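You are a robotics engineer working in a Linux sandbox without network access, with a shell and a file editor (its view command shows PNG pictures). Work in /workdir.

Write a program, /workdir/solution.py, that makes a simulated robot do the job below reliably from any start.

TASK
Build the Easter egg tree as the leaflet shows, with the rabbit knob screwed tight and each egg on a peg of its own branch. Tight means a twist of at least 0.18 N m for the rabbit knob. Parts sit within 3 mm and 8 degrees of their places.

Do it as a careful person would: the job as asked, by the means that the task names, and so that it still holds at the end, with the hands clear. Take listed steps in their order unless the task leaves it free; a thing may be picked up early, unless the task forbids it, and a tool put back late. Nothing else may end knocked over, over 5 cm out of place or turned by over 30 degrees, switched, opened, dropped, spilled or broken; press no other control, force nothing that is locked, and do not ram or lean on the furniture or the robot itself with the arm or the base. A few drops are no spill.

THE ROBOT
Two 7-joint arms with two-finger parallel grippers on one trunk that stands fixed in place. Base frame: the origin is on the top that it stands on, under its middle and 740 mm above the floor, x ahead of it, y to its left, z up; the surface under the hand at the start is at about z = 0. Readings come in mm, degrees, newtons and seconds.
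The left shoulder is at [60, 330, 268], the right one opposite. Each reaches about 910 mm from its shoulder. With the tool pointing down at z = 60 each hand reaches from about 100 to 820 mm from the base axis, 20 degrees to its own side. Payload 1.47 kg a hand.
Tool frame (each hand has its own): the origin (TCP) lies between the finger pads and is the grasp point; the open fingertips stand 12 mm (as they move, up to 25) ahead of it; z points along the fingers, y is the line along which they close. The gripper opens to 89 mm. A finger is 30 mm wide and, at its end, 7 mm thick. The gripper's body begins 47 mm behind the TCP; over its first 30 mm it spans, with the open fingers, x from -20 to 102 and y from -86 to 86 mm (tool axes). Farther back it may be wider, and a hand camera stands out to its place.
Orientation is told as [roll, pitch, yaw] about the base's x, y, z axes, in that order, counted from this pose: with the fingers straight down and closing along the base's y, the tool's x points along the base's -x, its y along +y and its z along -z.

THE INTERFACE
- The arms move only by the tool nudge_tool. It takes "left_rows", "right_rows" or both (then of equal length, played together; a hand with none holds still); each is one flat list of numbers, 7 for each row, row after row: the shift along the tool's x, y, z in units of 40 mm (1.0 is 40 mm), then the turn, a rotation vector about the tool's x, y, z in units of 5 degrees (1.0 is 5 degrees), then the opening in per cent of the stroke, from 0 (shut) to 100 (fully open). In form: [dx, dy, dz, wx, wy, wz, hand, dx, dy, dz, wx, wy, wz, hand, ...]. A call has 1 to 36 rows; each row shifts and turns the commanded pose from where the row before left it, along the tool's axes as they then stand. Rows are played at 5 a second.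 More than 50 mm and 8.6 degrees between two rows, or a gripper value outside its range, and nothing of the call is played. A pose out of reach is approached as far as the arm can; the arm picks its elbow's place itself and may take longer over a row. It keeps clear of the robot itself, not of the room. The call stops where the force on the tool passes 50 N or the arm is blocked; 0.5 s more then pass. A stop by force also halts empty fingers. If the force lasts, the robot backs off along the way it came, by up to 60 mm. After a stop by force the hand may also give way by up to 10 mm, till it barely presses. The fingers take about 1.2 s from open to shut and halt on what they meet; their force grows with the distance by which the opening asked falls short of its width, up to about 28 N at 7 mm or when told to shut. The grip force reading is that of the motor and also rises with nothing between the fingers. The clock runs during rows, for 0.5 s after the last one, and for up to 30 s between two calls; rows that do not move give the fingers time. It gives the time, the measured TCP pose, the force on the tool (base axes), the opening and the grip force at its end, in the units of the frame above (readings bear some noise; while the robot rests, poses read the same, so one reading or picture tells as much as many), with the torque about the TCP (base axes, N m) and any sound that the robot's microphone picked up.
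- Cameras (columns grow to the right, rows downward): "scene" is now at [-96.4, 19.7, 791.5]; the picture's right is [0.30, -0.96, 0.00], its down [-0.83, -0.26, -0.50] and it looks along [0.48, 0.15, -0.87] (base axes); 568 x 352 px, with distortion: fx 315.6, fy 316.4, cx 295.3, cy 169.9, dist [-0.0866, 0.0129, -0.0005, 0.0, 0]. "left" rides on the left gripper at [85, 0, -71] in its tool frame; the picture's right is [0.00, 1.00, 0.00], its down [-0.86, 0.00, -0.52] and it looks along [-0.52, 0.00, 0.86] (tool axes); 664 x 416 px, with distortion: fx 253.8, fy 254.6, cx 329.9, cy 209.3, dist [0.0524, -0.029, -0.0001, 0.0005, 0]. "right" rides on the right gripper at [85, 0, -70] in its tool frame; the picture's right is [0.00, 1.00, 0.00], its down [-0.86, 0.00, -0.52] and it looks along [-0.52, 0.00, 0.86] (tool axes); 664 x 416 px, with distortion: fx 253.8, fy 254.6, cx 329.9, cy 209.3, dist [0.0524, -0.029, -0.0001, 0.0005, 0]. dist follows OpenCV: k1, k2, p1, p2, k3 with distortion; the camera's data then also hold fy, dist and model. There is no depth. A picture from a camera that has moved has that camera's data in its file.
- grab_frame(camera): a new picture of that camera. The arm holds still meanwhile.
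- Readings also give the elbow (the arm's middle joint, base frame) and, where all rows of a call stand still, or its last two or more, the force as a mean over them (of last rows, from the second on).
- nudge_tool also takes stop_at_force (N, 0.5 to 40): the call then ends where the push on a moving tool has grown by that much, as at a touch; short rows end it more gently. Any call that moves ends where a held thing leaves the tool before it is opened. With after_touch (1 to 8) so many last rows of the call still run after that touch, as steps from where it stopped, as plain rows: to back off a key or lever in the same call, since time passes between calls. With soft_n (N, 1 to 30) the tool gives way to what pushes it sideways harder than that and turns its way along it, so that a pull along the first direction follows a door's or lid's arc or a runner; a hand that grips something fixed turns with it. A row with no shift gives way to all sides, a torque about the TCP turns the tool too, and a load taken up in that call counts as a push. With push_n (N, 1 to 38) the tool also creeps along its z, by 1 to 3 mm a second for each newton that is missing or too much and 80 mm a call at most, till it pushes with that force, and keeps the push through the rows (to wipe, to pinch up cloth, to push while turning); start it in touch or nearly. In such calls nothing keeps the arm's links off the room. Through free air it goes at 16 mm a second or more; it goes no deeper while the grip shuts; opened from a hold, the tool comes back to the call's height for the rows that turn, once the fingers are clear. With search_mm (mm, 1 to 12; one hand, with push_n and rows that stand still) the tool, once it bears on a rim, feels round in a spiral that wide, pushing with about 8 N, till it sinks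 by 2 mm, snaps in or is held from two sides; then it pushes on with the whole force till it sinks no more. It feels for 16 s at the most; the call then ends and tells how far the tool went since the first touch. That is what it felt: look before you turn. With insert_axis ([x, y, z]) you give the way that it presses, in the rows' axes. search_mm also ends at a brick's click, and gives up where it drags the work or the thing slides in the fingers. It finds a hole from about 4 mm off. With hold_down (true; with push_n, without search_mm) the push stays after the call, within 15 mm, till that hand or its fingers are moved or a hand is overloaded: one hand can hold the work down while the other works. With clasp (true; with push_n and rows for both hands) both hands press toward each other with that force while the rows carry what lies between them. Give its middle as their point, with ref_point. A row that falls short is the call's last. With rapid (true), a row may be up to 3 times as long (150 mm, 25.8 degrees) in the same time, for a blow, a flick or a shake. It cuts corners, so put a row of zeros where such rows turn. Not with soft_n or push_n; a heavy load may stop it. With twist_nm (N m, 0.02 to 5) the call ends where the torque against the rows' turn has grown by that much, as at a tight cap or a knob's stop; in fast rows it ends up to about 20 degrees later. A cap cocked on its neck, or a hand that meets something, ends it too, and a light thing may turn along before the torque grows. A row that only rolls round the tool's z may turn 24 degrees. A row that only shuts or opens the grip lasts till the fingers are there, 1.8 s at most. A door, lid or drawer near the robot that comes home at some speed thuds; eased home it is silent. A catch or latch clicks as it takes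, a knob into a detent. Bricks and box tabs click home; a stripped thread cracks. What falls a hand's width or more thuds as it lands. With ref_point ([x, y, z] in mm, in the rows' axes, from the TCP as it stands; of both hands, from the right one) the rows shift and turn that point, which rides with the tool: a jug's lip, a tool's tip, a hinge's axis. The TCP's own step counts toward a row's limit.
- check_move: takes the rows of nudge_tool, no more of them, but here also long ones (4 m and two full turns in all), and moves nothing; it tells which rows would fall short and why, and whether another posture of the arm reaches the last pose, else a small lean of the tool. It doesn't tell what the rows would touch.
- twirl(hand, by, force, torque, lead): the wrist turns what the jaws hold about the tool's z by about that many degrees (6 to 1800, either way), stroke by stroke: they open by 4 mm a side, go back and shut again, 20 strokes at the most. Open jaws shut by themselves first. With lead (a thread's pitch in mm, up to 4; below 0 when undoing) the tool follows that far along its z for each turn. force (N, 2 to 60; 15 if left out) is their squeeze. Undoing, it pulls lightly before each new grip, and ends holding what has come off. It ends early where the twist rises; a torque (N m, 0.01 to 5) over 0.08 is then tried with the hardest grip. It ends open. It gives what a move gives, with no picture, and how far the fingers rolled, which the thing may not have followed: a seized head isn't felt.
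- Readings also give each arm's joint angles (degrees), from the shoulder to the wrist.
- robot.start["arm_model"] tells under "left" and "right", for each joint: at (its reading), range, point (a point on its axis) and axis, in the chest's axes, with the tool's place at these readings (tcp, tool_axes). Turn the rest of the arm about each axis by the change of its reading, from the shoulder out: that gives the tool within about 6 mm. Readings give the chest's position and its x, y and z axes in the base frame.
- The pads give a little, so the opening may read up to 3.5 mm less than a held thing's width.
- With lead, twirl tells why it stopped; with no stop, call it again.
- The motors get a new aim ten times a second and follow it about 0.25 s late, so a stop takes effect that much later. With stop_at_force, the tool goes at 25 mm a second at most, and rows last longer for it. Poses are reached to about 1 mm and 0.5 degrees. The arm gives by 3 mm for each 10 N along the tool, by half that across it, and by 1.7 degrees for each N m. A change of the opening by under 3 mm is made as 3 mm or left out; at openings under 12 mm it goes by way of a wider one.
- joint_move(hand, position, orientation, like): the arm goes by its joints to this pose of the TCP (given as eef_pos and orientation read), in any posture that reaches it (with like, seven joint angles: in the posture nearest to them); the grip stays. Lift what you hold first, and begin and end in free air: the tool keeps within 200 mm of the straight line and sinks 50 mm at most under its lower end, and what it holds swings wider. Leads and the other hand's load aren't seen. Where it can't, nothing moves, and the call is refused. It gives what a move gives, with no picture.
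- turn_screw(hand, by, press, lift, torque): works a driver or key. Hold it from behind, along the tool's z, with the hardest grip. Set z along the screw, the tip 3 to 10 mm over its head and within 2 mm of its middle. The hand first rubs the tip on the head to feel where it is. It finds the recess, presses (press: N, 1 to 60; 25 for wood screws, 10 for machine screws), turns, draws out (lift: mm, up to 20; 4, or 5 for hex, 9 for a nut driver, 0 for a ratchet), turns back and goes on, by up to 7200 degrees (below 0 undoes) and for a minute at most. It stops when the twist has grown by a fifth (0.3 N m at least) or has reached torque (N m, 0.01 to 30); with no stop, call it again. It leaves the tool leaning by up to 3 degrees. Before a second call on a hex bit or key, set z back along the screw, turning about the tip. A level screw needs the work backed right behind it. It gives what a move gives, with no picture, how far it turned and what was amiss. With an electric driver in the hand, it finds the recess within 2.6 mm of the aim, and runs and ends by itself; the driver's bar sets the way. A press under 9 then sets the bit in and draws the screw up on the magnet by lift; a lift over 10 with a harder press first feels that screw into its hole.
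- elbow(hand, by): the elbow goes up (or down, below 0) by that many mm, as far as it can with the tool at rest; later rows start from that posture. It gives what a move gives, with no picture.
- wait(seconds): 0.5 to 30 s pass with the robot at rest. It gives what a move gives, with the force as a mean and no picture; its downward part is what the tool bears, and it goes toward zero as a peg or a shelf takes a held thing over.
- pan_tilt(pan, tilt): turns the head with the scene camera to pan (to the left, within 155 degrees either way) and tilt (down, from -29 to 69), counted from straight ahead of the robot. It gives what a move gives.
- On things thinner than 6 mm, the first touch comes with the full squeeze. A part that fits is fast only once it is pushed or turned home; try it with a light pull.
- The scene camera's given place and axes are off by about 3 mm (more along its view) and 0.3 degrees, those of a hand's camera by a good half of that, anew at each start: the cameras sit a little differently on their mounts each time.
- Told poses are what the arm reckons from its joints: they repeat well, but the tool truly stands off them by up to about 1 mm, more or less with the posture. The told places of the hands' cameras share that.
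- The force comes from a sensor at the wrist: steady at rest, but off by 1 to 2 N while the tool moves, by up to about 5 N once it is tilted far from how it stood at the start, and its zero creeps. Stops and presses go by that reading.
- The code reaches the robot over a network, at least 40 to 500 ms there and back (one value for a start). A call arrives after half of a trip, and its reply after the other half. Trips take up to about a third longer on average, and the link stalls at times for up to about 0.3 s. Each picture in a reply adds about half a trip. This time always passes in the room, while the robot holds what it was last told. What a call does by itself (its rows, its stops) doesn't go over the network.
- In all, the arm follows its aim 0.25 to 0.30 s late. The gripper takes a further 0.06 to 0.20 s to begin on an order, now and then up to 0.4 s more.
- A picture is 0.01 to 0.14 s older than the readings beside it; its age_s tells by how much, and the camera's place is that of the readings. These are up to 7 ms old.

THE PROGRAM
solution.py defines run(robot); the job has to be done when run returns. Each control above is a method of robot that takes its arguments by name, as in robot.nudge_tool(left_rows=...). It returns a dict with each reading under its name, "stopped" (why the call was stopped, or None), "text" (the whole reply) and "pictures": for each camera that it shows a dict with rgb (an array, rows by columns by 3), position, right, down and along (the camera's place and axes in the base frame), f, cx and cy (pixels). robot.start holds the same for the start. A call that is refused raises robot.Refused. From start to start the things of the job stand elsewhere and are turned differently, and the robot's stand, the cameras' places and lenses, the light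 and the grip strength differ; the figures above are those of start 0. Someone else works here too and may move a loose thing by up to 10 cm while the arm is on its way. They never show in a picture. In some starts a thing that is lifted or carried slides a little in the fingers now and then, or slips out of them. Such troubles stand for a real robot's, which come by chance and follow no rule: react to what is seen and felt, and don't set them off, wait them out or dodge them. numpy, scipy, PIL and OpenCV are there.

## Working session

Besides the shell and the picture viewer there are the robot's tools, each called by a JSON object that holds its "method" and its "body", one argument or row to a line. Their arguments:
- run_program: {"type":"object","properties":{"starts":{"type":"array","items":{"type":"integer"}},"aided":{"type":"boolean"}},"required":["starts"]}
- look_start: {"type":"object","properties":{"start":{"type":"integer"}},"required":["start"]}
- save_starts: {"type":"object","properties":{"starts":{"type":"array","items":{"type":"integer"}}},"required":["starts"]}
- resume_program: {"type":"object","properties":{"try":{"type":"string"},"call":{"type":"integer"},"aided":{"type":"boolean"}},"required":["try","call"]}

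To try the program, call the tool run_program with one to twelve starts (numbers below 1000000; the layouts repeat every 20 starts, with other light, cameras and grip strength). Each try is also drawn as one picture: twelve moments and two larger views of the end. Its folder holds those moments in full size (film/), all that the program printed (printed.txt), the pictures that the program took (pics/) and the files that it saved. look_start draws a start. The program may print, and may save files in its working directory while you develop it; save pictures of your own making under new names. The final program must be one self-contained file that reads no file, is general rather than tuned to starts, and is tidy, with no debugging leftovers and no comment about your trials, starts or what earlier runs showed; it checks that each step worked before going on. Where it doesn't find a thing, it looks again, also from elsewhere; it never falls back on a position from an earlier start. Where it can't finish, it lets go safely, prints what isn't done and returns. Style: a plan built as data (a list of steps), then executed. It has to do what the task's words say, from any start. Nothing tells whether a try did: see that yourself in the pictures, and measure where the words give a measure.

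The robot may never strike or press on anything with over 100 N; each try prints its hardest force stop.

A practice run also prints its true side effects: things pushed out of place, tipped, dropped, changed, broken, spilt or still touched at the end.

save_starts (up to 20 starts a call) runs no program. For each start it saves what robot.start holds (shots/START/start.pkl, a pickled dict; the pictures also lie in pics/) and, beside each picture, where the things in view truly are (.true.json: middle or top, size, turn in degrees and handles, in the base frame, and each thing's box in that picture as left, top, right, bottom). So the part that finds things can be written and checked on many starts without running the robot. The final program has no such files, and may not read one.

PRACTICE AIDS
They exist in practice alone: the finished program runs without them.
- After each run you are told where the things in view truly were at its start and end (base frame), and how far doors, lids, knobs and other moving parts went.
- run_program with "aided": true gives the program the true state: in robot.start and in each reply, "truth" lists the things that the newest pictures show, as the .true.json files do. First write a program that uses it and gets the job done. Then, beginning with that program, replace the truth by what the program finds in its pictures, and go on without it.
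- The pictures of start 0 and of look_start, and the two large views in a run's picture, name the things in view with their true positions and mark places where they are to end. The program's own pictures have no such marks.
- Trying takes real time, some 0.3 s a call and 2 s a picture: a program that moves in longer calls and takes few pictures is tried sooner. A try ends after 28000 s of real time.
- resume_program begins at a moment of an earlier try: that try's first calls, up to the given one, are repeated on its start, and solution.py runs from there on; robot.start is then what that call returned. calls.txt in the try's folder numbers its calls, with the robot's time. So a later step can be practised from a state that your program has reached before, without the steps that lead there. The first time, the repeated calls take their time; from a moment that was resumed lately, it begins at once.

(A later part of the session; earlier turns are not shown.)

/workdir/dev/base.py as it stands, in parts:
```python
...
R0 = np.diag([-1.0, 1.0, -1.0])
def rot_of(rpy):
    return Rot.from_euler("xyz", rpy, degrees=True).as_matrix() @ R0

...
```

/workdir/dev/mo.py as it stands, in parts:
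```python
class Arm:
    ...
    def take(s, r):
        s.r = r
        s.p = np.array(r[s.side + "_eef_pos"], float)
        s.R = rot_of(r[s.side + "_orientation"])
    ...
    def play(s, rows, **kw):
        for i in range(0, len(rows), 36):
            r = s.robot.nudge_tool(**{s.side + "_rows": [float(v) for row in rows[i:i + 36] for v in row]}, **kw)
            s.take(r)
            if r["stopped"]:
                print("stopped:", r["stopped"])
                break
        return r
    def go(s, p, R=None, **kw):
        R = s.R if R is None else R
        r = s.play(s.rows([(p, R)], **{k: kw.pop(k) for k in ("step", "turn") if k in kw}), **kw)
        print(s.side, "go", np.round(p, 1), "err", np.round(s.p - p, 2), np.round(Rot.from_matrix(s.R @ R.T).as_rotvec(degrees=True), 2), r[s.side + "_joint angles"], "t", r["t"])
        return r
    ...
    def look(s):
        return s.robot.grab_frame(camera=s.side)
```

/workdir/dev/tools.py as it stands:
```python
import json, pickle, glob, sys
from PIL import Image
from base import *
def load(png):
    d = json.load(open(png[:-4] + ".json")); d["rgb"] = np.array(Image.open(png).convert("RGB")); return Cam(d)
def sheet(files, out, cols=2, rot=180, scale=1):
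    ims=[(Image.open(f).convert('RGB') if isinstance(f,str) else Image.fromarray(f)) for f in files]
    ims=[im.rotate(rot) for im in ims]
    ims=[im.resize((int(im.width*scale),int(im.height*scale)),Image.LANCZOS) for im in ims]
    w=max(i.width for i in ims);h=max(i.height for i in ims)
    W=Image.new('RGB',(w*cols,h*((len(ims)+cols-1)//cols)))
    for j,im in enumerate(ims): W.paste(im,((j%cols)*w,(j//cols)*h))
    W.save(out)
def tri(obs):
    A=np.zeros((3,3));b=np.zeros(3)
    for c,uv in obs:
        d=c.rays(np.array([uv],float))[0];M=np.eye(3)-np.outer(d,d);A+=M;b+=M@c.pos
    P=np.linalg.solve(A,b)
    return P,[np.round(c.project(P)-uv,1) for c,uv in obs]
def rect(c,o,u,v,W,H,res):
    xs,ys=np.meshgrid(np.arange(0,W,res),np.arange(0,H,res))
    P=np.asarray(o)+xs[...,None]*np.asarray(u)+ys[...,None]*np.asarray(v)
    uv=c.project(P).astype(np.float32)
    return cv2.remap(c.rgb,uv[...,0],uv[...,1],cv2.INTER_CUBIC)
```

View /workdir/pics/a.png

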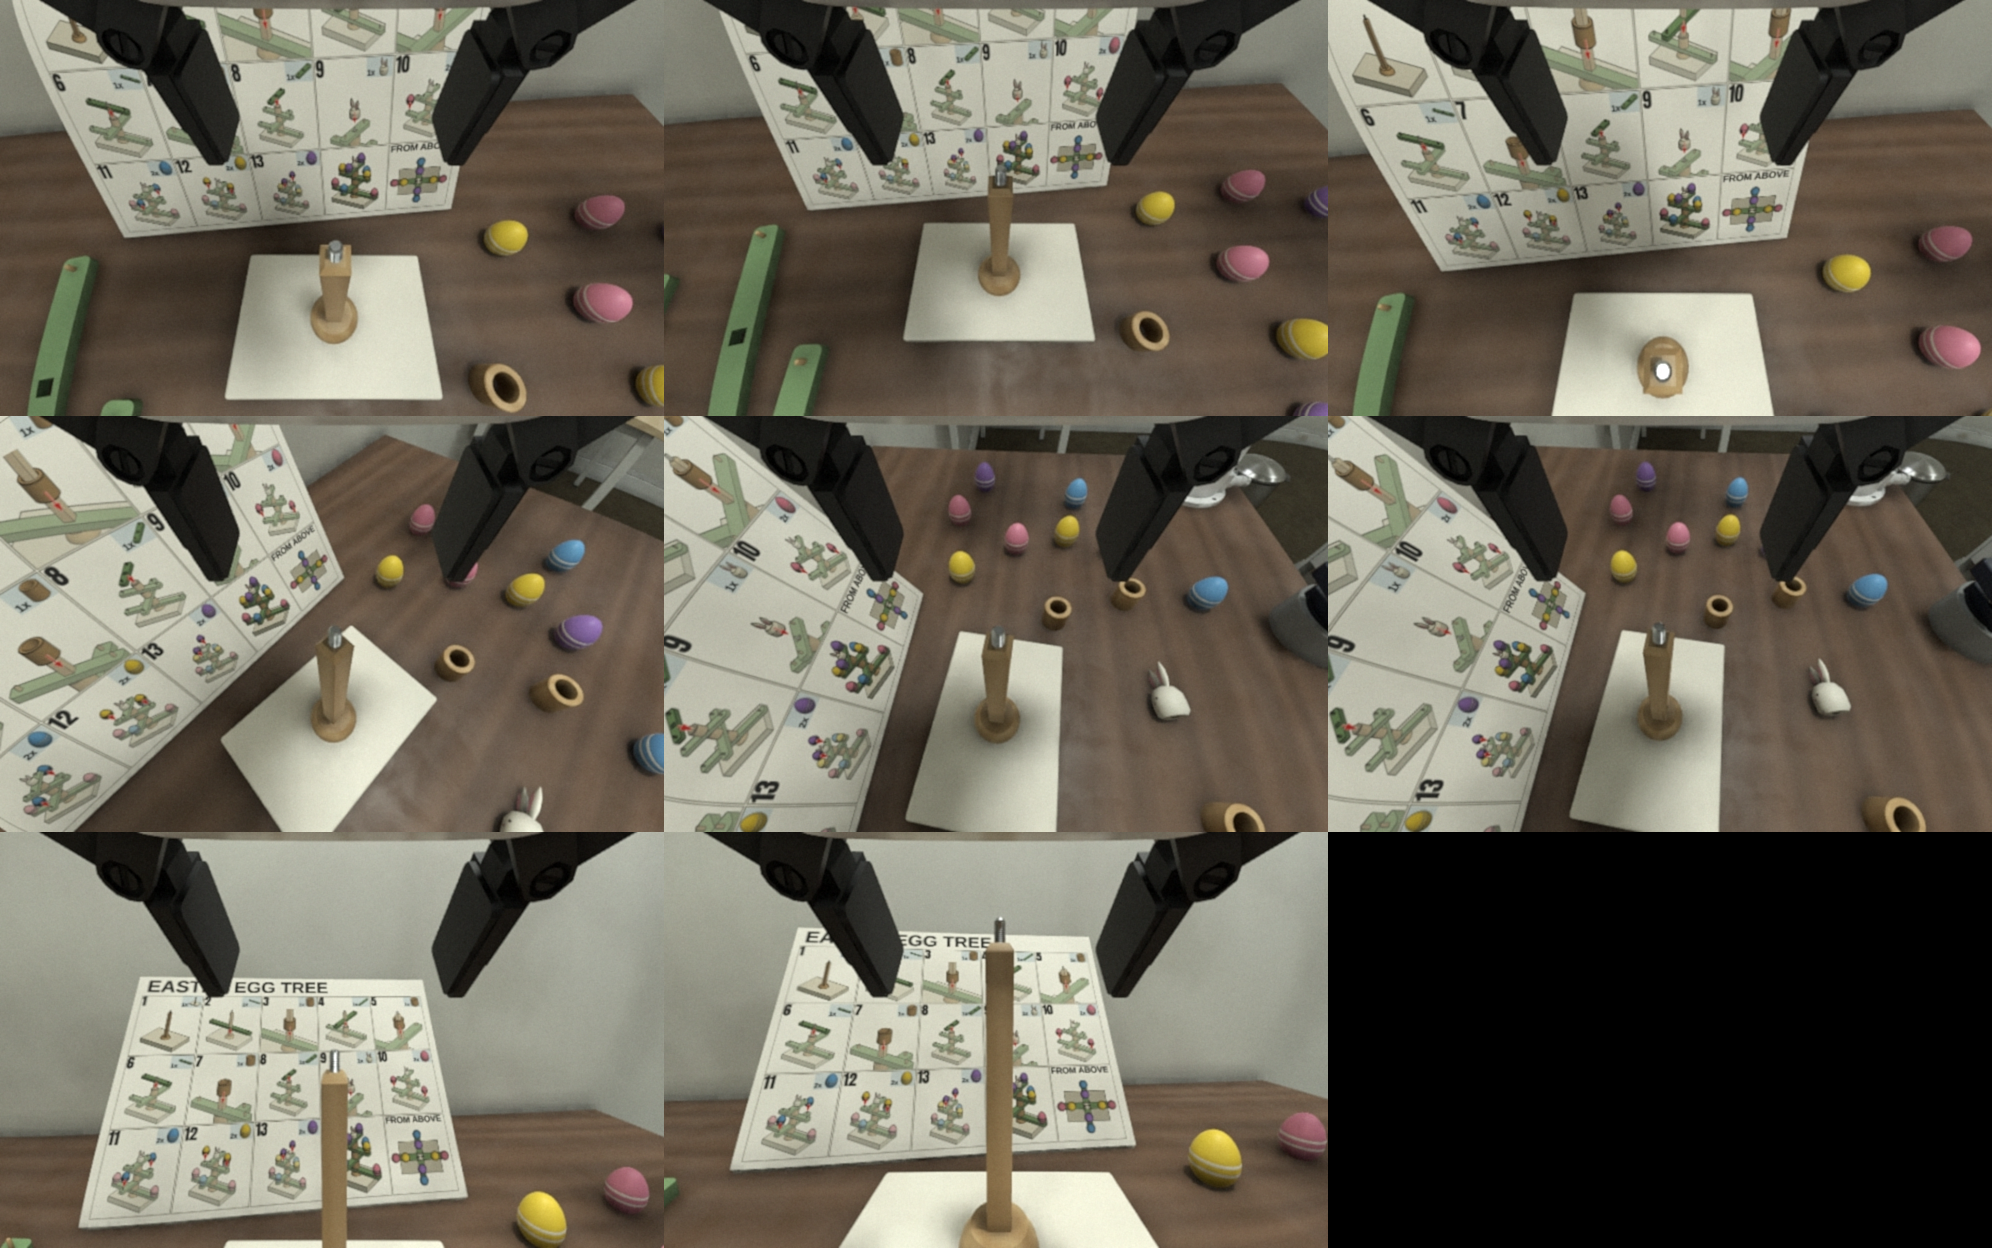

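View /workdir/pics/b.png

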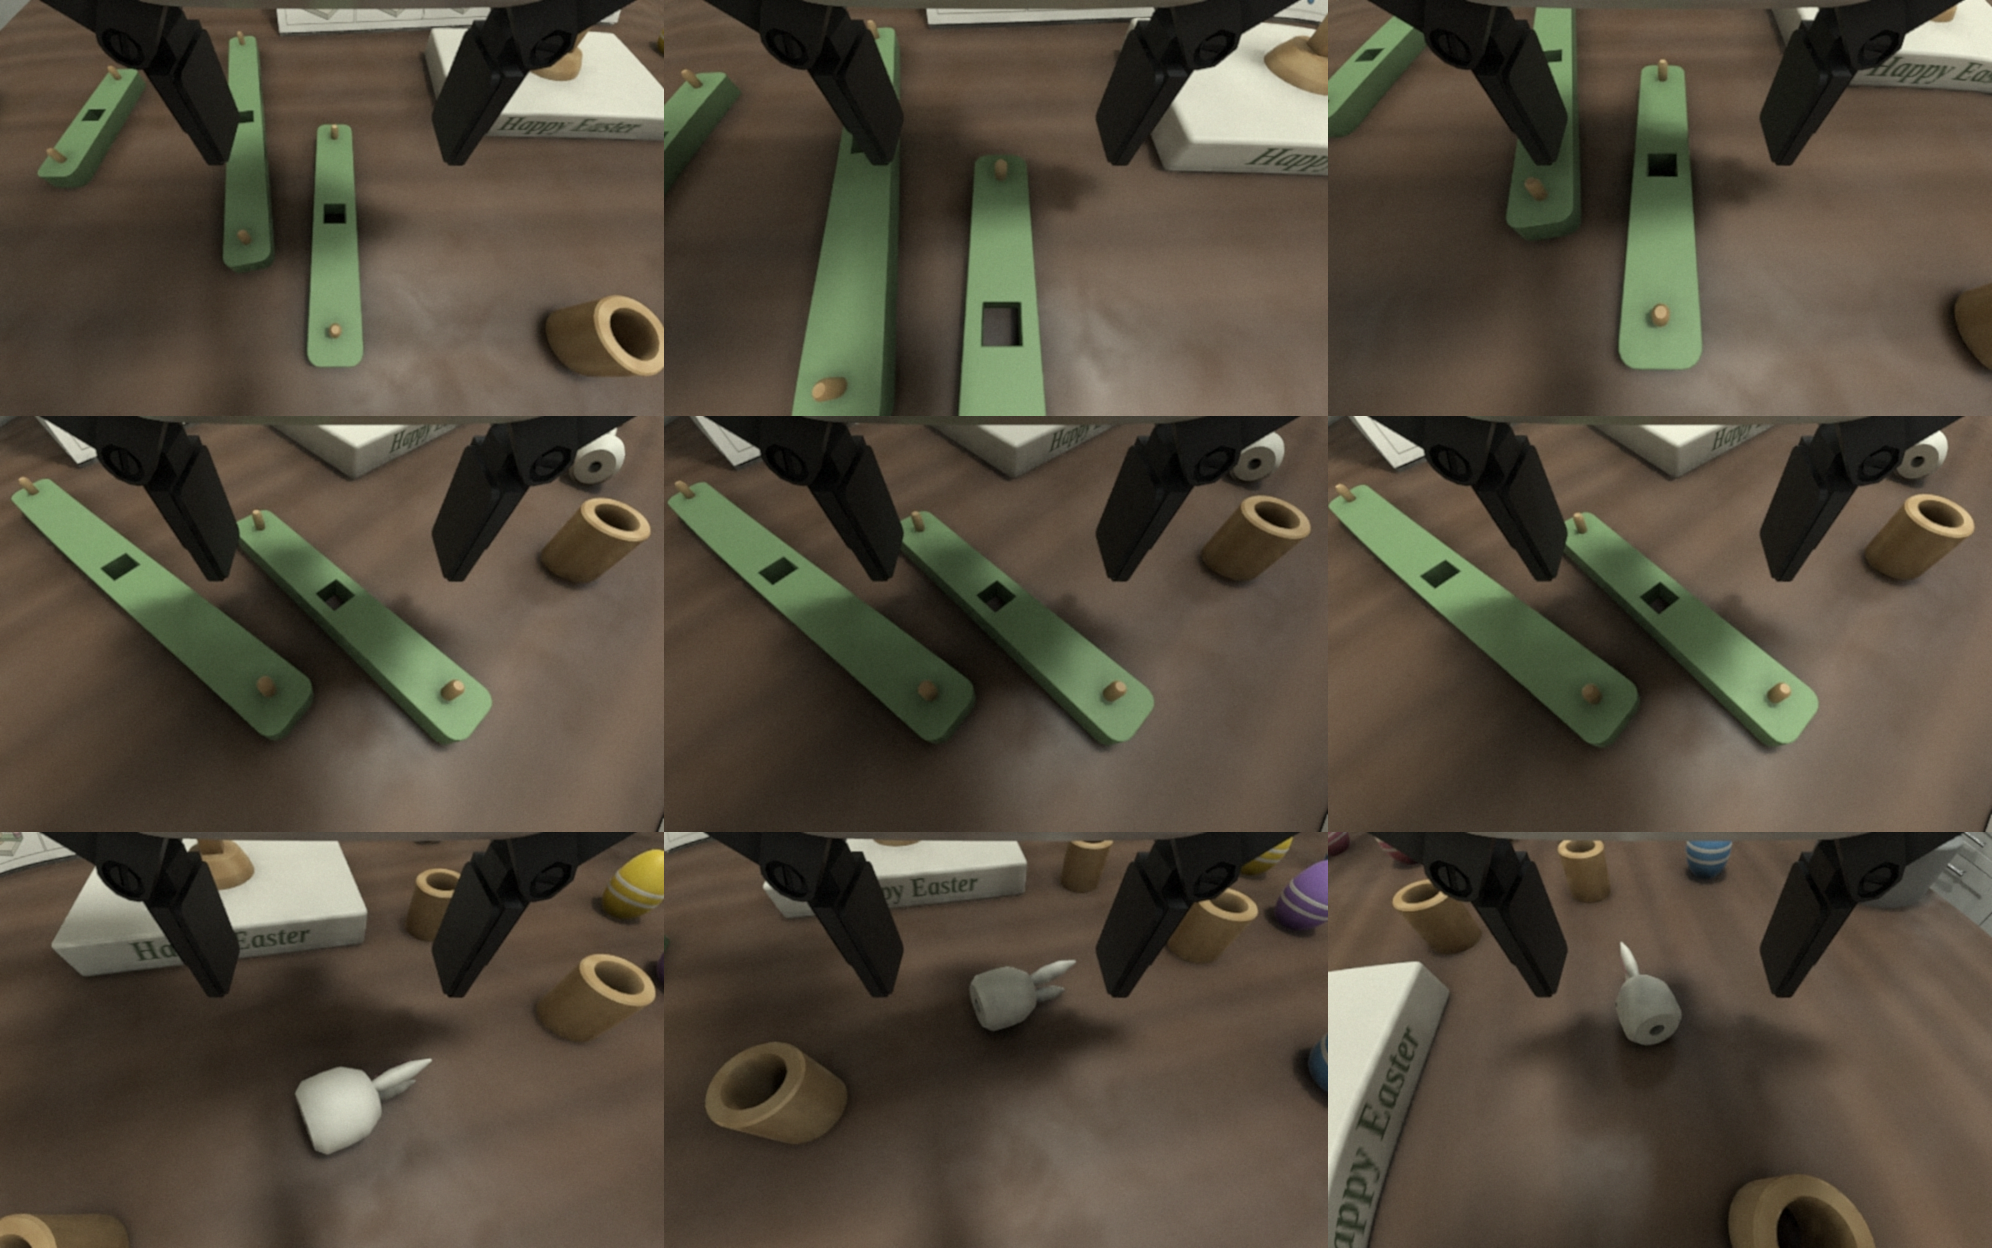

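View /workdir/pics/c.png

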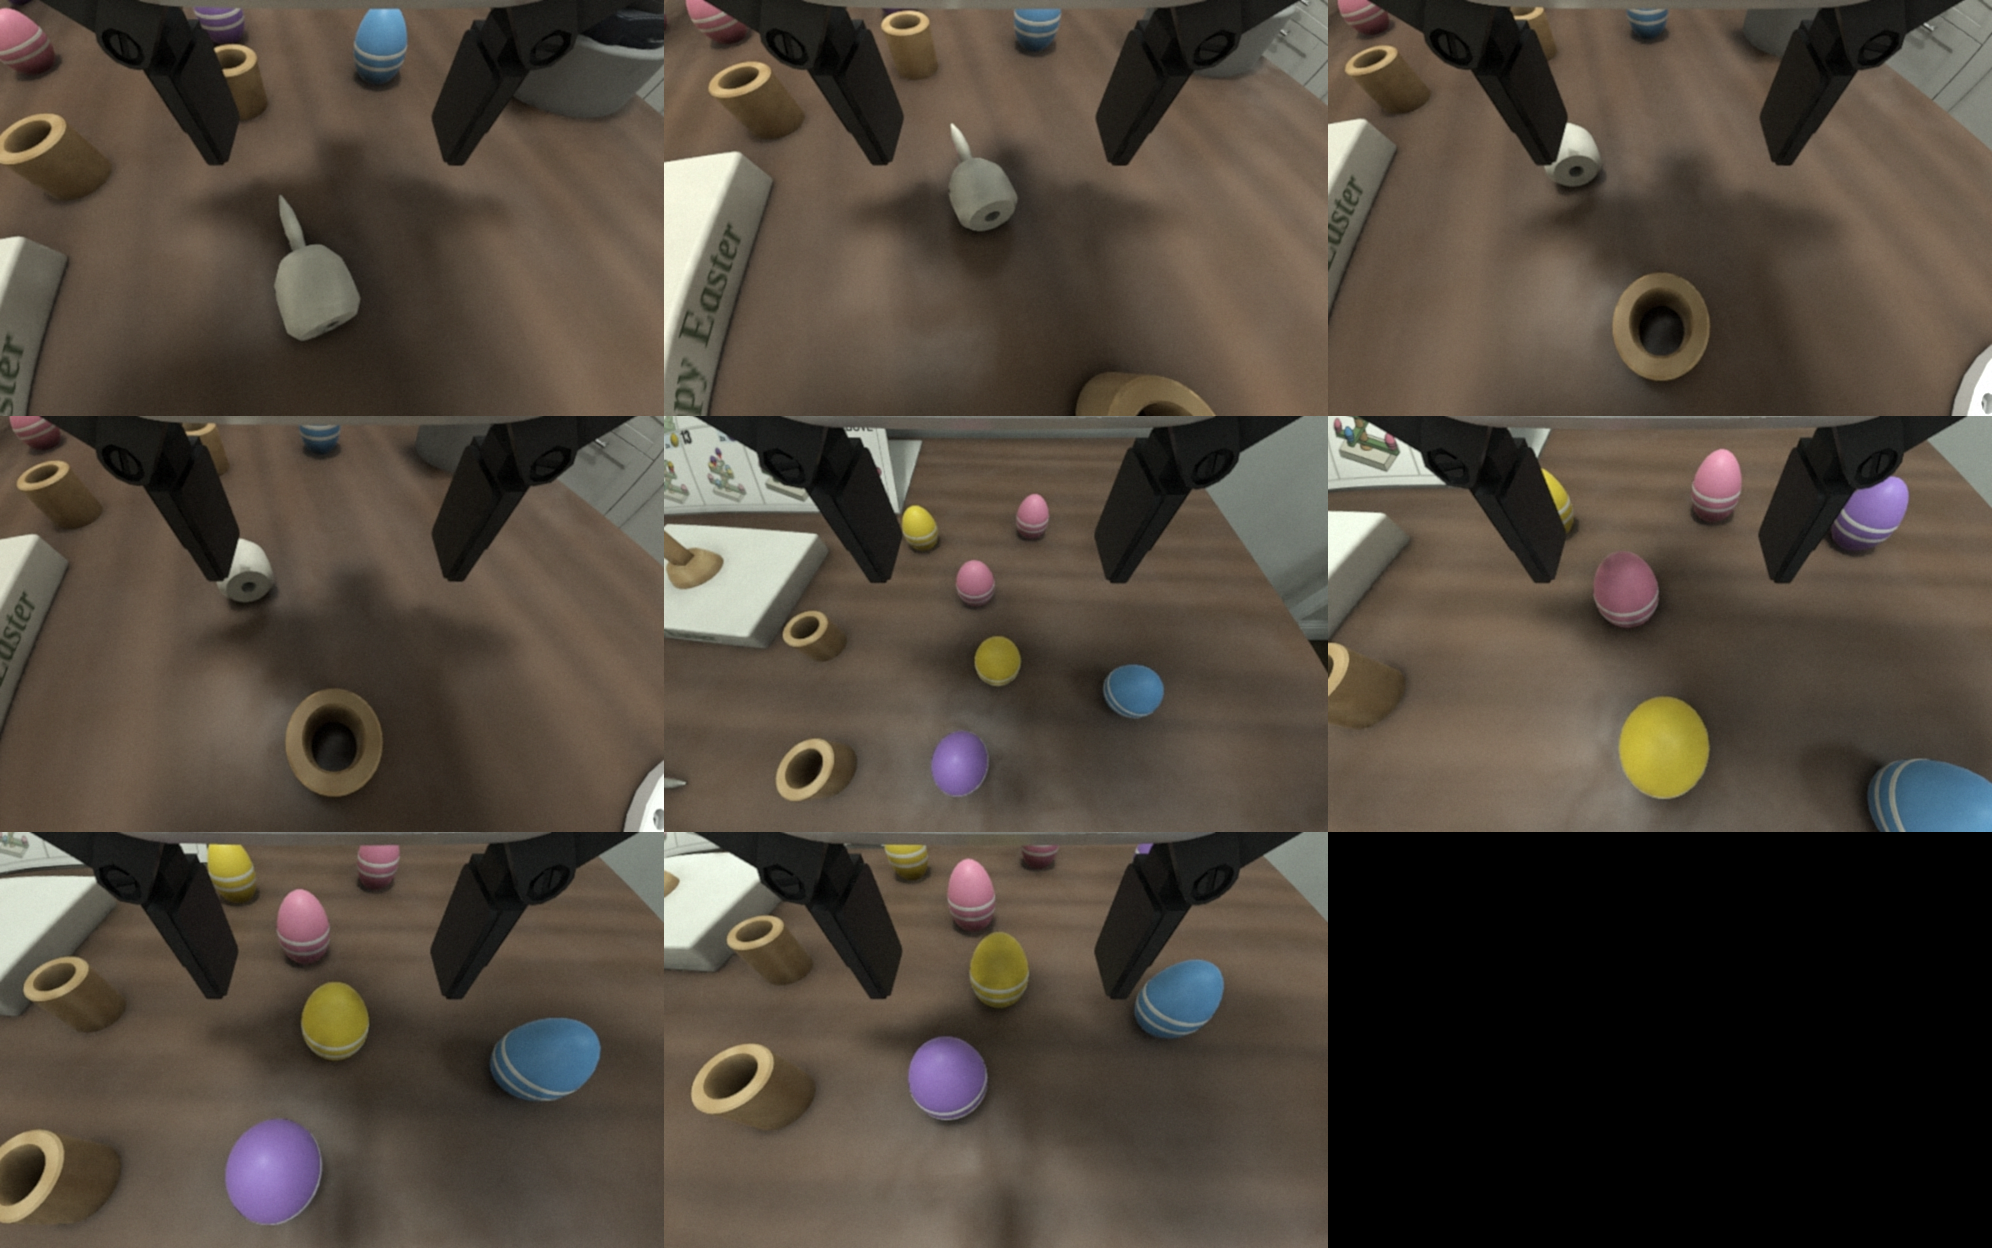

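```bash
cd /workdir/dev; cat >> tools.py <<'EOF'
def grid(im,x0,y0,res,step=10,flipy=True):
    im=np.ascontiguousarray(im.copy());H,W=im.shape[:2]
    for x in np.arange(math.ceil(x0/step)*step,x0+W*res,step):
        px=int(round((x-x0)/res));cv2.line(im,(px,0),(px,8),(255,0,0),1);cv2.putText(im,'%g'%x,(px-8,20),0,.35,(255,0,0),1)
        for y in np.arange(math.floor(y0/step)*step,y0-H*res,-step):
            py=int(round((y0-y)/res));cv2.circle(im,(px,py),1,(255,0,0),-1)
    for y in np.arange(math.floor(y0/step)*step,y0-H*res,-step):
        py=int(round((y0-y)/res));cv2.line(im,(0,py),(8,py),(255,0,0),1);cv2.putText(im,'%g'%y,(10,py+4),0,.35,(255,0,0),1)
    return im
def plane(c,o,u,v,x0,x1,y0,y1,res,step=10):
    o,u,v=map(lambda a:np.asarray(a,float),(o,u,v))
    return grid(rect(c,o+u*x0+v*y1,u,-v,x1-x0,y1-y0,res),x0,y1,res,step)
EOF
python3 -c "
from tools import *
f=sorted(glob.glob('../runs/005_start0/pics/*.png'))[3:]
C=[load(x) for x in f]
a=math.radians(-96);u=np.array([math.cos(a),math.sin(a),0]);w=np.array([-math.sin(a),math.cos(a),0]);Z=np.array([0,0,1.])
P=np.array([415,142,0.])
ims=[plane(C[6],P,u,Z,-25,25,165,215,.1,5),plane(C[7],P,u,Z,-25,25,165,215,.1,5),plane(C[7],P-7*w,u,Z,-25,25,165,215,.1,5),
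plane(C[2],P+Z*192,u,w,-25,25,-25,25,.1,5),plane(C[8],P,u,Z,-25,25,10,60,.1,5),plane(C[14],P-65*w,u,Z,60,110,-10,40,.1,5)]
a=math.radians(-4);u=np.array([math.cos(a),math.sin(a),0]);w=np.array([-math.sin(a),math.cos(a),0]);P=np.array([284,345,0.])
ims+=[plane(C[9],P+Z*16,u,w,-25,25,-25,25,.1,5),plane(C[10],P+Z*16,u,w,-95,-45,-25,25,.1,5),plane(C[11],P,u,Z,-95,-45,-5,45,.1,5)]
sheet(ims,'../pics/a.png',3,0)
fl=lambda x,y:(663-x%664,415-y%416)
print('peg top',tri([(C[8],fl(334,330)),(C[9],fl(1000,164)) ][:1]+[(C[10],fl(1660,314)),(C[11],fl(457,686))]))
print('hole corner',tri([(C[8],fl(323,223)),(C[9],fl(981,346)),(C[10],fl(1647,177))]))
print('hole corner',tri([(C[8],fl(346,223)),(C[9],fl(1022,346)),(C[10],fl(1677,177))]))
print('foot corner',tri([(C[0],fl(226,398)),(C[1],fl(904,339)),(C[3],fl(221,740))][:2]))
print('foot corner',tri([(C[0],fl(442,399)),(C[1],fl(1095,340)),(C[3],fl(436,699))]))
"
```

```text
peg top (array([211.36080722, 349.53524511,  22.7308148 ]), [array([ 0.2, -0.2]), array([ 0.1, -0.6]), array([0.4, 0.7])])
hole corner (array([274.44144638, 351.71392531,  13.856943  ]), [array([-0. , -0.3]), array([0. , 0.2]), array([0. , 0.3])])
hole corner (array([273.3086717 , 336.96589665,  14.01883381]), [array([ 0.2, -0.2]), array([0.3, 0.1]), array([-0.6,  0.2])])
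foot corner (array([358.57347457, 238.90342745,  29.90254271]), [array([ 0.6, -0. ]), array([-0.5, -0. ])])
foot corner (array([337.60139468,  53.3194931 ,  20.63666234]), [array([0.9, 0.8]), array([ 0.7, -1.3]), array([-0.5,  1.4])])
```

View /workdir/pics/a.png

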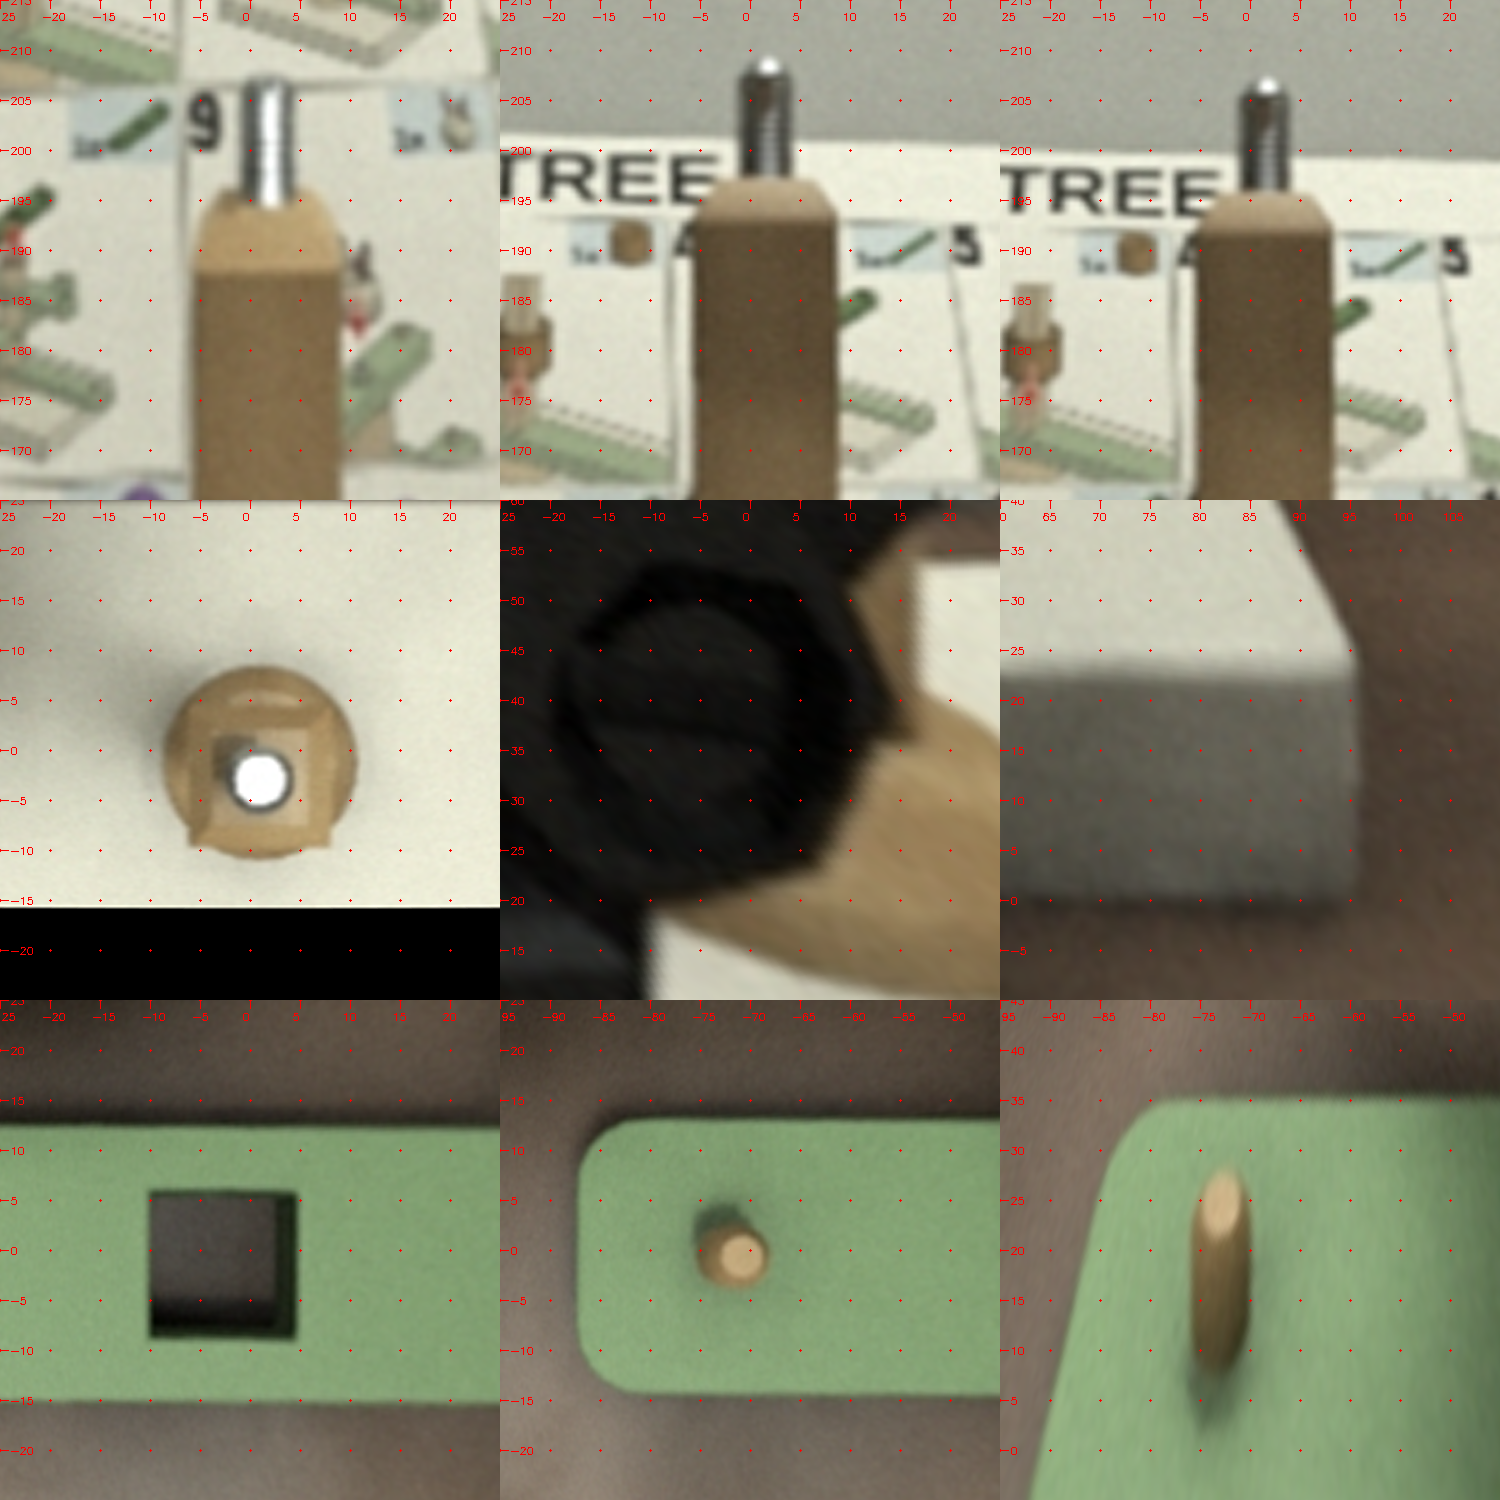

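```bash
cd /workdir/dev; cat > e3.py <<'EOF'

def run(robot):
    L = Arm(robot, "left"); Rr = Arm(robot, "right")
    D = lambda yaw: rot_of([0, 0, yaw])
    np.set_printoptions(suppress=True, precision=2, linewidth=150)
    p0 = L.p.copy(); cmd = p0.copy()
    for d in ([0,0,0],[0,0,0],[0,0,20],[0,0,0],[0,0,0],[.3,0,0],[.3,0,0],[.3,0,0],[0,.3,0],[0,.3,0],[0,-1,0],[0,0,-1],[0,0,-5],[0,0,-5],[0,0,-20],[0,0,-20],[20,0,0],[0,0,0],[-20,0,0],[0,0,0]):
        r = L.play([[*(np.array(d)/40),0,0,0,100]])
        cmd += R0 @ np.array(d, float)
        print(d, "err", L.p - cmd, r["left_orientation"], r["left_force"], r["t"])
    r = robot.wait(seconds=1); L.take(r); print("wait", L.p - cmd, r["left_orientation"], r["left_force"], r["t"])
    r = robot.check_move(left_rows=[0,0,7,0,0,0,100, 5,0,0,0,0,18,100, 3,0,0,0,0,0,100]); print(r)
    r = robot.check_move(left_rows=[0,0,1,0,0,0,100]); print({k:v for k,v in r.items() if k!="truth"})
    r = robot.joint_move(hand="left", position=[330, 60, 380], orientation=[0,0,0], like=[45,0,0,110,0,80,-135]); L.take(r); print(r["text"])
    # photograph the left gripper with the right camera, from its side
    R = rot_of([0, -59, 90])
    r = robot.joint_move(hand="right", position=[330, -170, 440], orientation=[0,-59,90]); Rr.take(r); print(r["text"])
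    Rr.look()
    L.grip = 35; r = L.play([[0,0,0,0,0,0,35]]); print(r["left_gripper_width"], r["t"]); Rr.look(); L.look()
    L.go(L.p, D(90)); Rr.look()
    L.grip = 100; r = L.play([[0,0,0,0,0,0,100]]); print(r["left_gripper_width"], r["t"]); Rr.look(); L.look()
    for g in (70, 50, 20, 0):
        L.grip = g; r = L.play([[0,0,0,0,0,0,g]]); print(g, r["left_gripper_width"], r["left_grasp_force"], r["t"]); Rr.look(); L.look()
EOF
cat base.py mo.py e3.py > ../solution.py
```

```text
(no output)
```

{"method": "run_program", "body": {
  "starts": [0]
}}

```text
start 0: the program ran to its end; ended at 36 s after 46 calls; force stops 0; side effects: none; picture: runs/006_start0/film.png
truly, at the start (base frame, mm): egg tree foot middle [415.0, 142.0, 105.0], turned -96.0 degrees; longest branch middle [383.0, 414.0, 13.0], turned 7.0 degrees; wooden bead middle [345.0, 2.0, 17.0], turned 91.0 degrees; pink peg egg middle [402.0, -136.0, 25.0], turned -86.0 degrees; pink peg egg middle [503.0, -200.0, 25.0], turned -98.0 degrees; long branch middle [350.0, 651.0, 13.0], turned -160.0 degrees; wooden bead middle [243.0, -37.0, 17.0], turned 82.0 degrees; blue peg egg middle [295.0, -263.0, 25.0], turned 132.0 degrees; blue peg egg middle [137.0, -42.0, 25.0], turned -175.0 degrees; short branch middle [284.0, 345.0, 13.0], turned -4.0 degrees; wooden bead middle [202.0, 217.0, 17.0], turned 77.0 degrees; yellow peg egg middle [319.0, -158.0, 25.0], turned 175.0 degrees; yellow peg egg middle [482.0, -69.0, 25.0], turned 48.0 degrees; shortest branch middle [394.0, 540.0, 13.0], turned 177.0 degrees; purple peg egg middle [246.0, -133.0, 25.0], turned -177.0 degrees; purple peg egg middle [469.0, -305.0, 25.0], turned 152.0 degrees
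truly, at the end (base frame, mm): egg tree foot middle [415.0, 142.0, 105.0], turned -96.0 degrees; longest branch middle [383.0, 414.0, 13.0], turned 7.0 degrees; wooden bead middle [345.0, 2.0, 17.0], turned 91.0 degrees; pink peg egg middle [402.0, -136.0, 25.0], turned -86.0 degrees; pink peg egg middle [503.0, -200.0, 25.0], turned -98.0 degrees; long branch middle [350.0, 651.0, 13.0], turned -160.0 degrees; wooden bead middle [243.0, -37.0, 17.0], turned 82.0 degrees; blue peg egg middle [295.0, -263.0, 25.0], turned 132.0 degrees; blue peg egg middle [137.0, -42.0, 25.0], turned -175.0 degrees; short branch middle [284.0, 345.0, 13.0], turned -4.0 degrees; wooden bead middle [202.0, 217.0, 17.0], turned 77.0 degrees; yellow peg egg middle [319.0, -158.0, 25.0], turned 175.0 degrees; yellow peg egg middle [482.0, -69.0, 25.0], turned 48.0 degrees; shortest branch middle [394.0, 540.0, 13.0], turned 177.0 degrees; purple peg egg middle [246.0, -133.0, 25.0], turned -177.0 degrees; purple peg egg middle [469.0, -305.0, 25.0], turned 152.0 degrees
[-0.4  0.1 -0.3] [0.0, -0.1, 0.0] [-0.3, 0.0, 0.6] 12.5
[20, 0, 0] err [-0.3 -0.1 -0.3] [0.0, -0.1, 0.0] [-0.1, 0.0, 0.0] 13.3
[0, 0, 0] err [ 0.1 -0.  -0.1] [0.0, 0.0, 0.0] [-0.2, -0.1, 0.0] 14.1
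[-20, 0, 0] err [0.4 0.1 0.1] [-0.1, 0.0, 0.0] [0.1, 0.0, 0.1] 14.8
[0, 0, 0] err [ 0.   0.1 -0.3] [0.0, 0.0, 0.0] [-0.1, 0.0, -0.1] 15.6
wait [ 0.   0.1 -0.3] [0.0, 0.0, 0.0] [-0.1, -0.2, 0.0] 17.2
{'stopped': None, 'text': 'left hand would fall short: row 3 (row 3: joint 2, 4, 7 at its end (1 is at the shoulder); short by 56.0 mm and 0.0 degrees; no clear posture reaches the last pose from here)', 'left hand would fall short': 'row 3 (row 3: joint 2, 4, 7 at its end (1 is at the shoulder); short by 56.0 mm and 0.0 degrees; no clear posture reaches the last pose from here)', 'pictures': {}}
{'stopped': None, 'text': 'every row is in reach', 'every row is in reach': '', 'pictures': {}}
t: 18.5
left_eef_pos: [329.8, 59.6, 380.4]
left_orientation: [0.1, 0.1, 0.1]
left_force: [0.0, 0.0, 0.0]
left_moment: [-0.02, 0.01, -0.01]
left_gripper_width: 88.8
left_grasp_force: 0.1
left_joint angles: [44.8, -17.6, 0.2, 109.9, 0.1, 87.9, -134.9]
left_elbow: [32.1, 357.0, 563.0]
right_eef_pos: [422.1, -188.8, 310.5]
right_orientation: [0.0, 0.0, 0.0]
right_force: [0.0, -0.3, 0.0]
right_moment: [0.05, 0.0, 0.0]
right_gripper_width: 88.8
right_grasp_force: 0.1
right_joint angles: [82.2, -29.5, -48.4, 120.3, -22.0, 81.0, -138.7]
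right_elbow: [83.1, -447.9, 540.0]
chest position: [-0.1, 0.1, 268.0]
chest axes: [[1.0, -0.0001, 0.0], [0.0001, 1.0, 0.0], [0.0, 0.0, 1.0]]
head pan, tilt: [17.2, 60.1]
t: 23.5
left_eef_pos: [330.0, 60.1, 380.2]
left_orientation: [-0.1, 0.1, 0.1]
left_force: [0.0, 0.2, 0.1]
left_moment: [-0.02, -0.01, 0.0]
left_gripper_width: 88.8
left_grasp_force: 0.0
left_joint angles: [44.9, -17.8, 0.0, 110.1, 0.1, 87.7, -135.0]
left_elbow: [32.1, 358.0, 563.1]
right_eef_pos: [330.1, -169.7, 439.7]
right_orientation: [0.4, -59.1, 89.7]
right_force: [0.0, -0.3, 0.1]
right_moment: [-0.02, 0.0, 0.02]
right_gripper_width: 88.8
right_grasp_force: 0.1
right_joint angles: [-21.8, -39.8, 5.3, 133.5, 60.4, 103.3, 77.4]
right_elbow: [-75.0, -270.9, 527.0]
chest position: [-0.1, 0.1, 268.0]
chest axes: [[1.0, 0.0, 0.0], [0.0, 1.0, 0.0], [0.0, 0.0, 1.0]]
head pan, tilt: [17.2, 60.1]
30.8 25.4
left go [330.   60.1 380.1] err [0.7 0.1 0.1] [-0.1  0.  -0.1] [32.2, -18.1, 10.2, 110.1, 3.3, 87.8, -48.3] t 28.5
88.8 30.2
70 61.9 0.1 31.6
50 44.0 0.1 32.9
20 17.9 0.0 34.3
0 0.0 22.7 35.7
```

```bash
cd /workdir/dev; d=$(ls -d ../runs/* | tail -1); grep -v -e chest -e head -e moment -e grasp_force $d/printed.txt | cut -c1-1200; python3 -c "
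from tools import *
f=sorted(glob.glob('$d/pics/*.png'))[3:]
print(f)
sheet([x for x in f if 'right' in x][:6],'../pics/a.png',cols=3)
"
```

```text
[0, 0, 0] err [0. 0. 0.] [0.0, 0.0, 0.0] [-0.1, -0.1, 0.0] 0.8
[0, 0, 0] err [0. 0. 0.] [0.0, 0.0, 0.0] [-0.1, -0.1, -0.1] 1.6
[0, 0, 20] err [ 0.1  0.5 -0.2] [0.0, 0.0, 0.1] [-0.1, 0.0, 0.3] 2.4
[0, 0, 0] err [-0.2  0.3  0.1] [0.0, 0.0, 0.0] [0.0, -0.1, 0.3] 3.1
[0, 0, 0] err [-0.1  0.3  0.1] [0.0, 0.0, 0.0] [0.0, 0.1, 0.3] 3.9
[0.3, 0, 0] err [0.2 0.3 0.1] [0.0, 0.0, 0.0] [-0.2, 0.0, 0.2] 4.7
[0.3, 0, 0] err [-0.4  0.1  0.1] [0.0, 0.0, 0.0] [-0.1, 0.1, 0.5] 5.5
[0.3, 0, 0] err [-0.1  0.1  0.1] [0.0, 0.0, 0.0] [-0.1, 0.0, 0.3] 6.2
[0, 0.3, 0] err [-0.1 -0.2  0.1] [0.0, 0.0, 0.0] [0.1, 0.0, 0.3] 7.0
[0, 0.3, 0] err [-0.1 -0.5  0.1] [0.0, 0.0, 0.0] [0.0, 0.1, 0.3] 7.8
[0, -1, 0] err [-0.1  0.5  0.1] [0.0, 0.0, 0.0] [-0.1, 0.0, 0.3] 8.6
[0, 0, -1] err [ 0.1 -0.3  0.2] [0.0, 0.0, 0.0] [-0.3, 0.1, 0.2] 9.4
[0, 0, -5] err [-0.4  0.2  0.3] [0.0, 0.0, 0.0] [0.0, 0.0, -0.1] 10.1
[0, 0, -5] err [-0.5  0.1 -0.6] [0.0, 0.0, 0.0] [-0.2, 0.1, 0.2] 10.9
[0, 0, -20] err [-0.4  0.1 -0.6] [0.0, 0.0, 0.0] [-0.4, 0.0, 0.0] 11.7
[0, 0, -20] err [-0.4  0.1 -0.3] [0.0, -0.1, 0.0] [-0.3, 0.0, 0.6] 12.5
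[20, 0, 0] err [-0.3 -0.1 -0.3] [0.0, -0.1, 0.0] [-0.1, 0.0, 0.0] 13.3
[0, 0, 0] err [ 0.1 -0.  -0.1] [0.0, 0.0, 0.0] [-0.2, -0.1, 0.0] 14.1
[-20, 0, 0] err [0.4 0.1 0.1] [-0.1, 0.0, 0.0] [0.1, 0.0, 0.1] 14.8
[0, 0, 0] err [ 0.   0.1 -0.3] [0.0, 0.0, 0.0] [-0.1, 0.0, -0.1] 15.6
wait [ 0.   0.1 -0.3] [0.0, 0.0, 0.0] [-0.1, -0.2, 0.0] 17.2
{'stopped': None, 'text': 'left hand would fall short: row 3 (row 3: joint 2, 4, 7 at its end (1 is at the shoulder); short by 56.0 mm and 0.0 degrees; no clear posture reaches the last pose from here)', 'left hand would fall short': 'row 3 (row 3: joint 2, 4, 7 at its end (1 is at the shoulder); short by 56.0 mm and 0.0 degrees; no clear posture reaches the last pose from here)', 'pictures': {}}
{'stopped': None, 'text': 'every row is in reach', 'every row is in reach': '', 'pictures': {}}
t: 18.5
left_eef_pos: [329.8, 59.6, 380.4]
left_orientation: [0.1, 0.1, 0.1]
left_force: [0.0, 0.0, 0.0]
left_gripper_width: 88.8
left_joint angles: [44.8, -17.6, 0.2, 109.9, 0.1, 87.9, -134.9]
left_elbow: [32.1, 357.0, 563.0]
right_eef_pos: [422.1, -188.8, 310.5]
right_orientation: [0.0, 0.0, 0.0]
right_force: [0.0, -0.3, 0.0]
right_gripper_width: 88.8
right_joint angles: [82.2, -29.5, -48.4, 120.3, -22.0, 81.0, -138.7]
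right_elbow: [83.1, -447.9, 540.0]
t: 23.5
left_eef_pos: [330.0, 60.1, 380.2]
left_orientation: [-0.1, 0.1, 0.1]
left_force: [0.0, 0.2, 0.1]
left_gripper_width: 88.8
left_joint angles: [44.9, -17.8, 0.0, 110.1, 0.1, 87.7, -135.0]
left_elbow: [32.1, 358.0, 563.1]
right_eef_pos: [330.1, -169.7, 439.7]
right_orientation: [0.4, -59.1, 89.7]
right_force: [0.0, -0.3, 0.1]
right_gripper_width: 88.8
right_joint angles: [-21.8, -39.8, 5.3, 133.5, 60.4, 103.3, 77.4]
right_elbow: [-75.0, -270.9, 527.0]
30.8 25.4
left go [330.   60.1 380.1] err [0.7 0.1 0.1] [-0.1  0.  -0.1] [32.2, -18.1, 10.2, 110.1, 3.3, 87.8, -48.3] t 28.5
88.8 30.2
70 61.9 0.1 31.6
50 44.0 0.1 32.9
20 17.9 0.0 34.3
0 0.0 22.7 35.7
['../runs/006_start0/pics/030_right.png', '../runs/006_start0/pics/032_right.png', '../runs/006_start0/pics/033_left.png', '../runs/006_start0/pics/036_right.png', '../runs/006_start0/pics/038_right.png', '../runs/006_start0/pics/039_left.png', '../runs/006_start0/pics/041_right.png', '../runs/006_start0/pics/042_left.png', '../runs/006_start0/pics/044_right.png', '../runs/006_start0/pics/045_left.png', '../runs/006_start0/pics/048_right.png', '../runs/006_start0/pics/049_left.png', '../runs/006_start0/pics/051_right.png', '../runs/006_start0/pics/052_left.png']
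```

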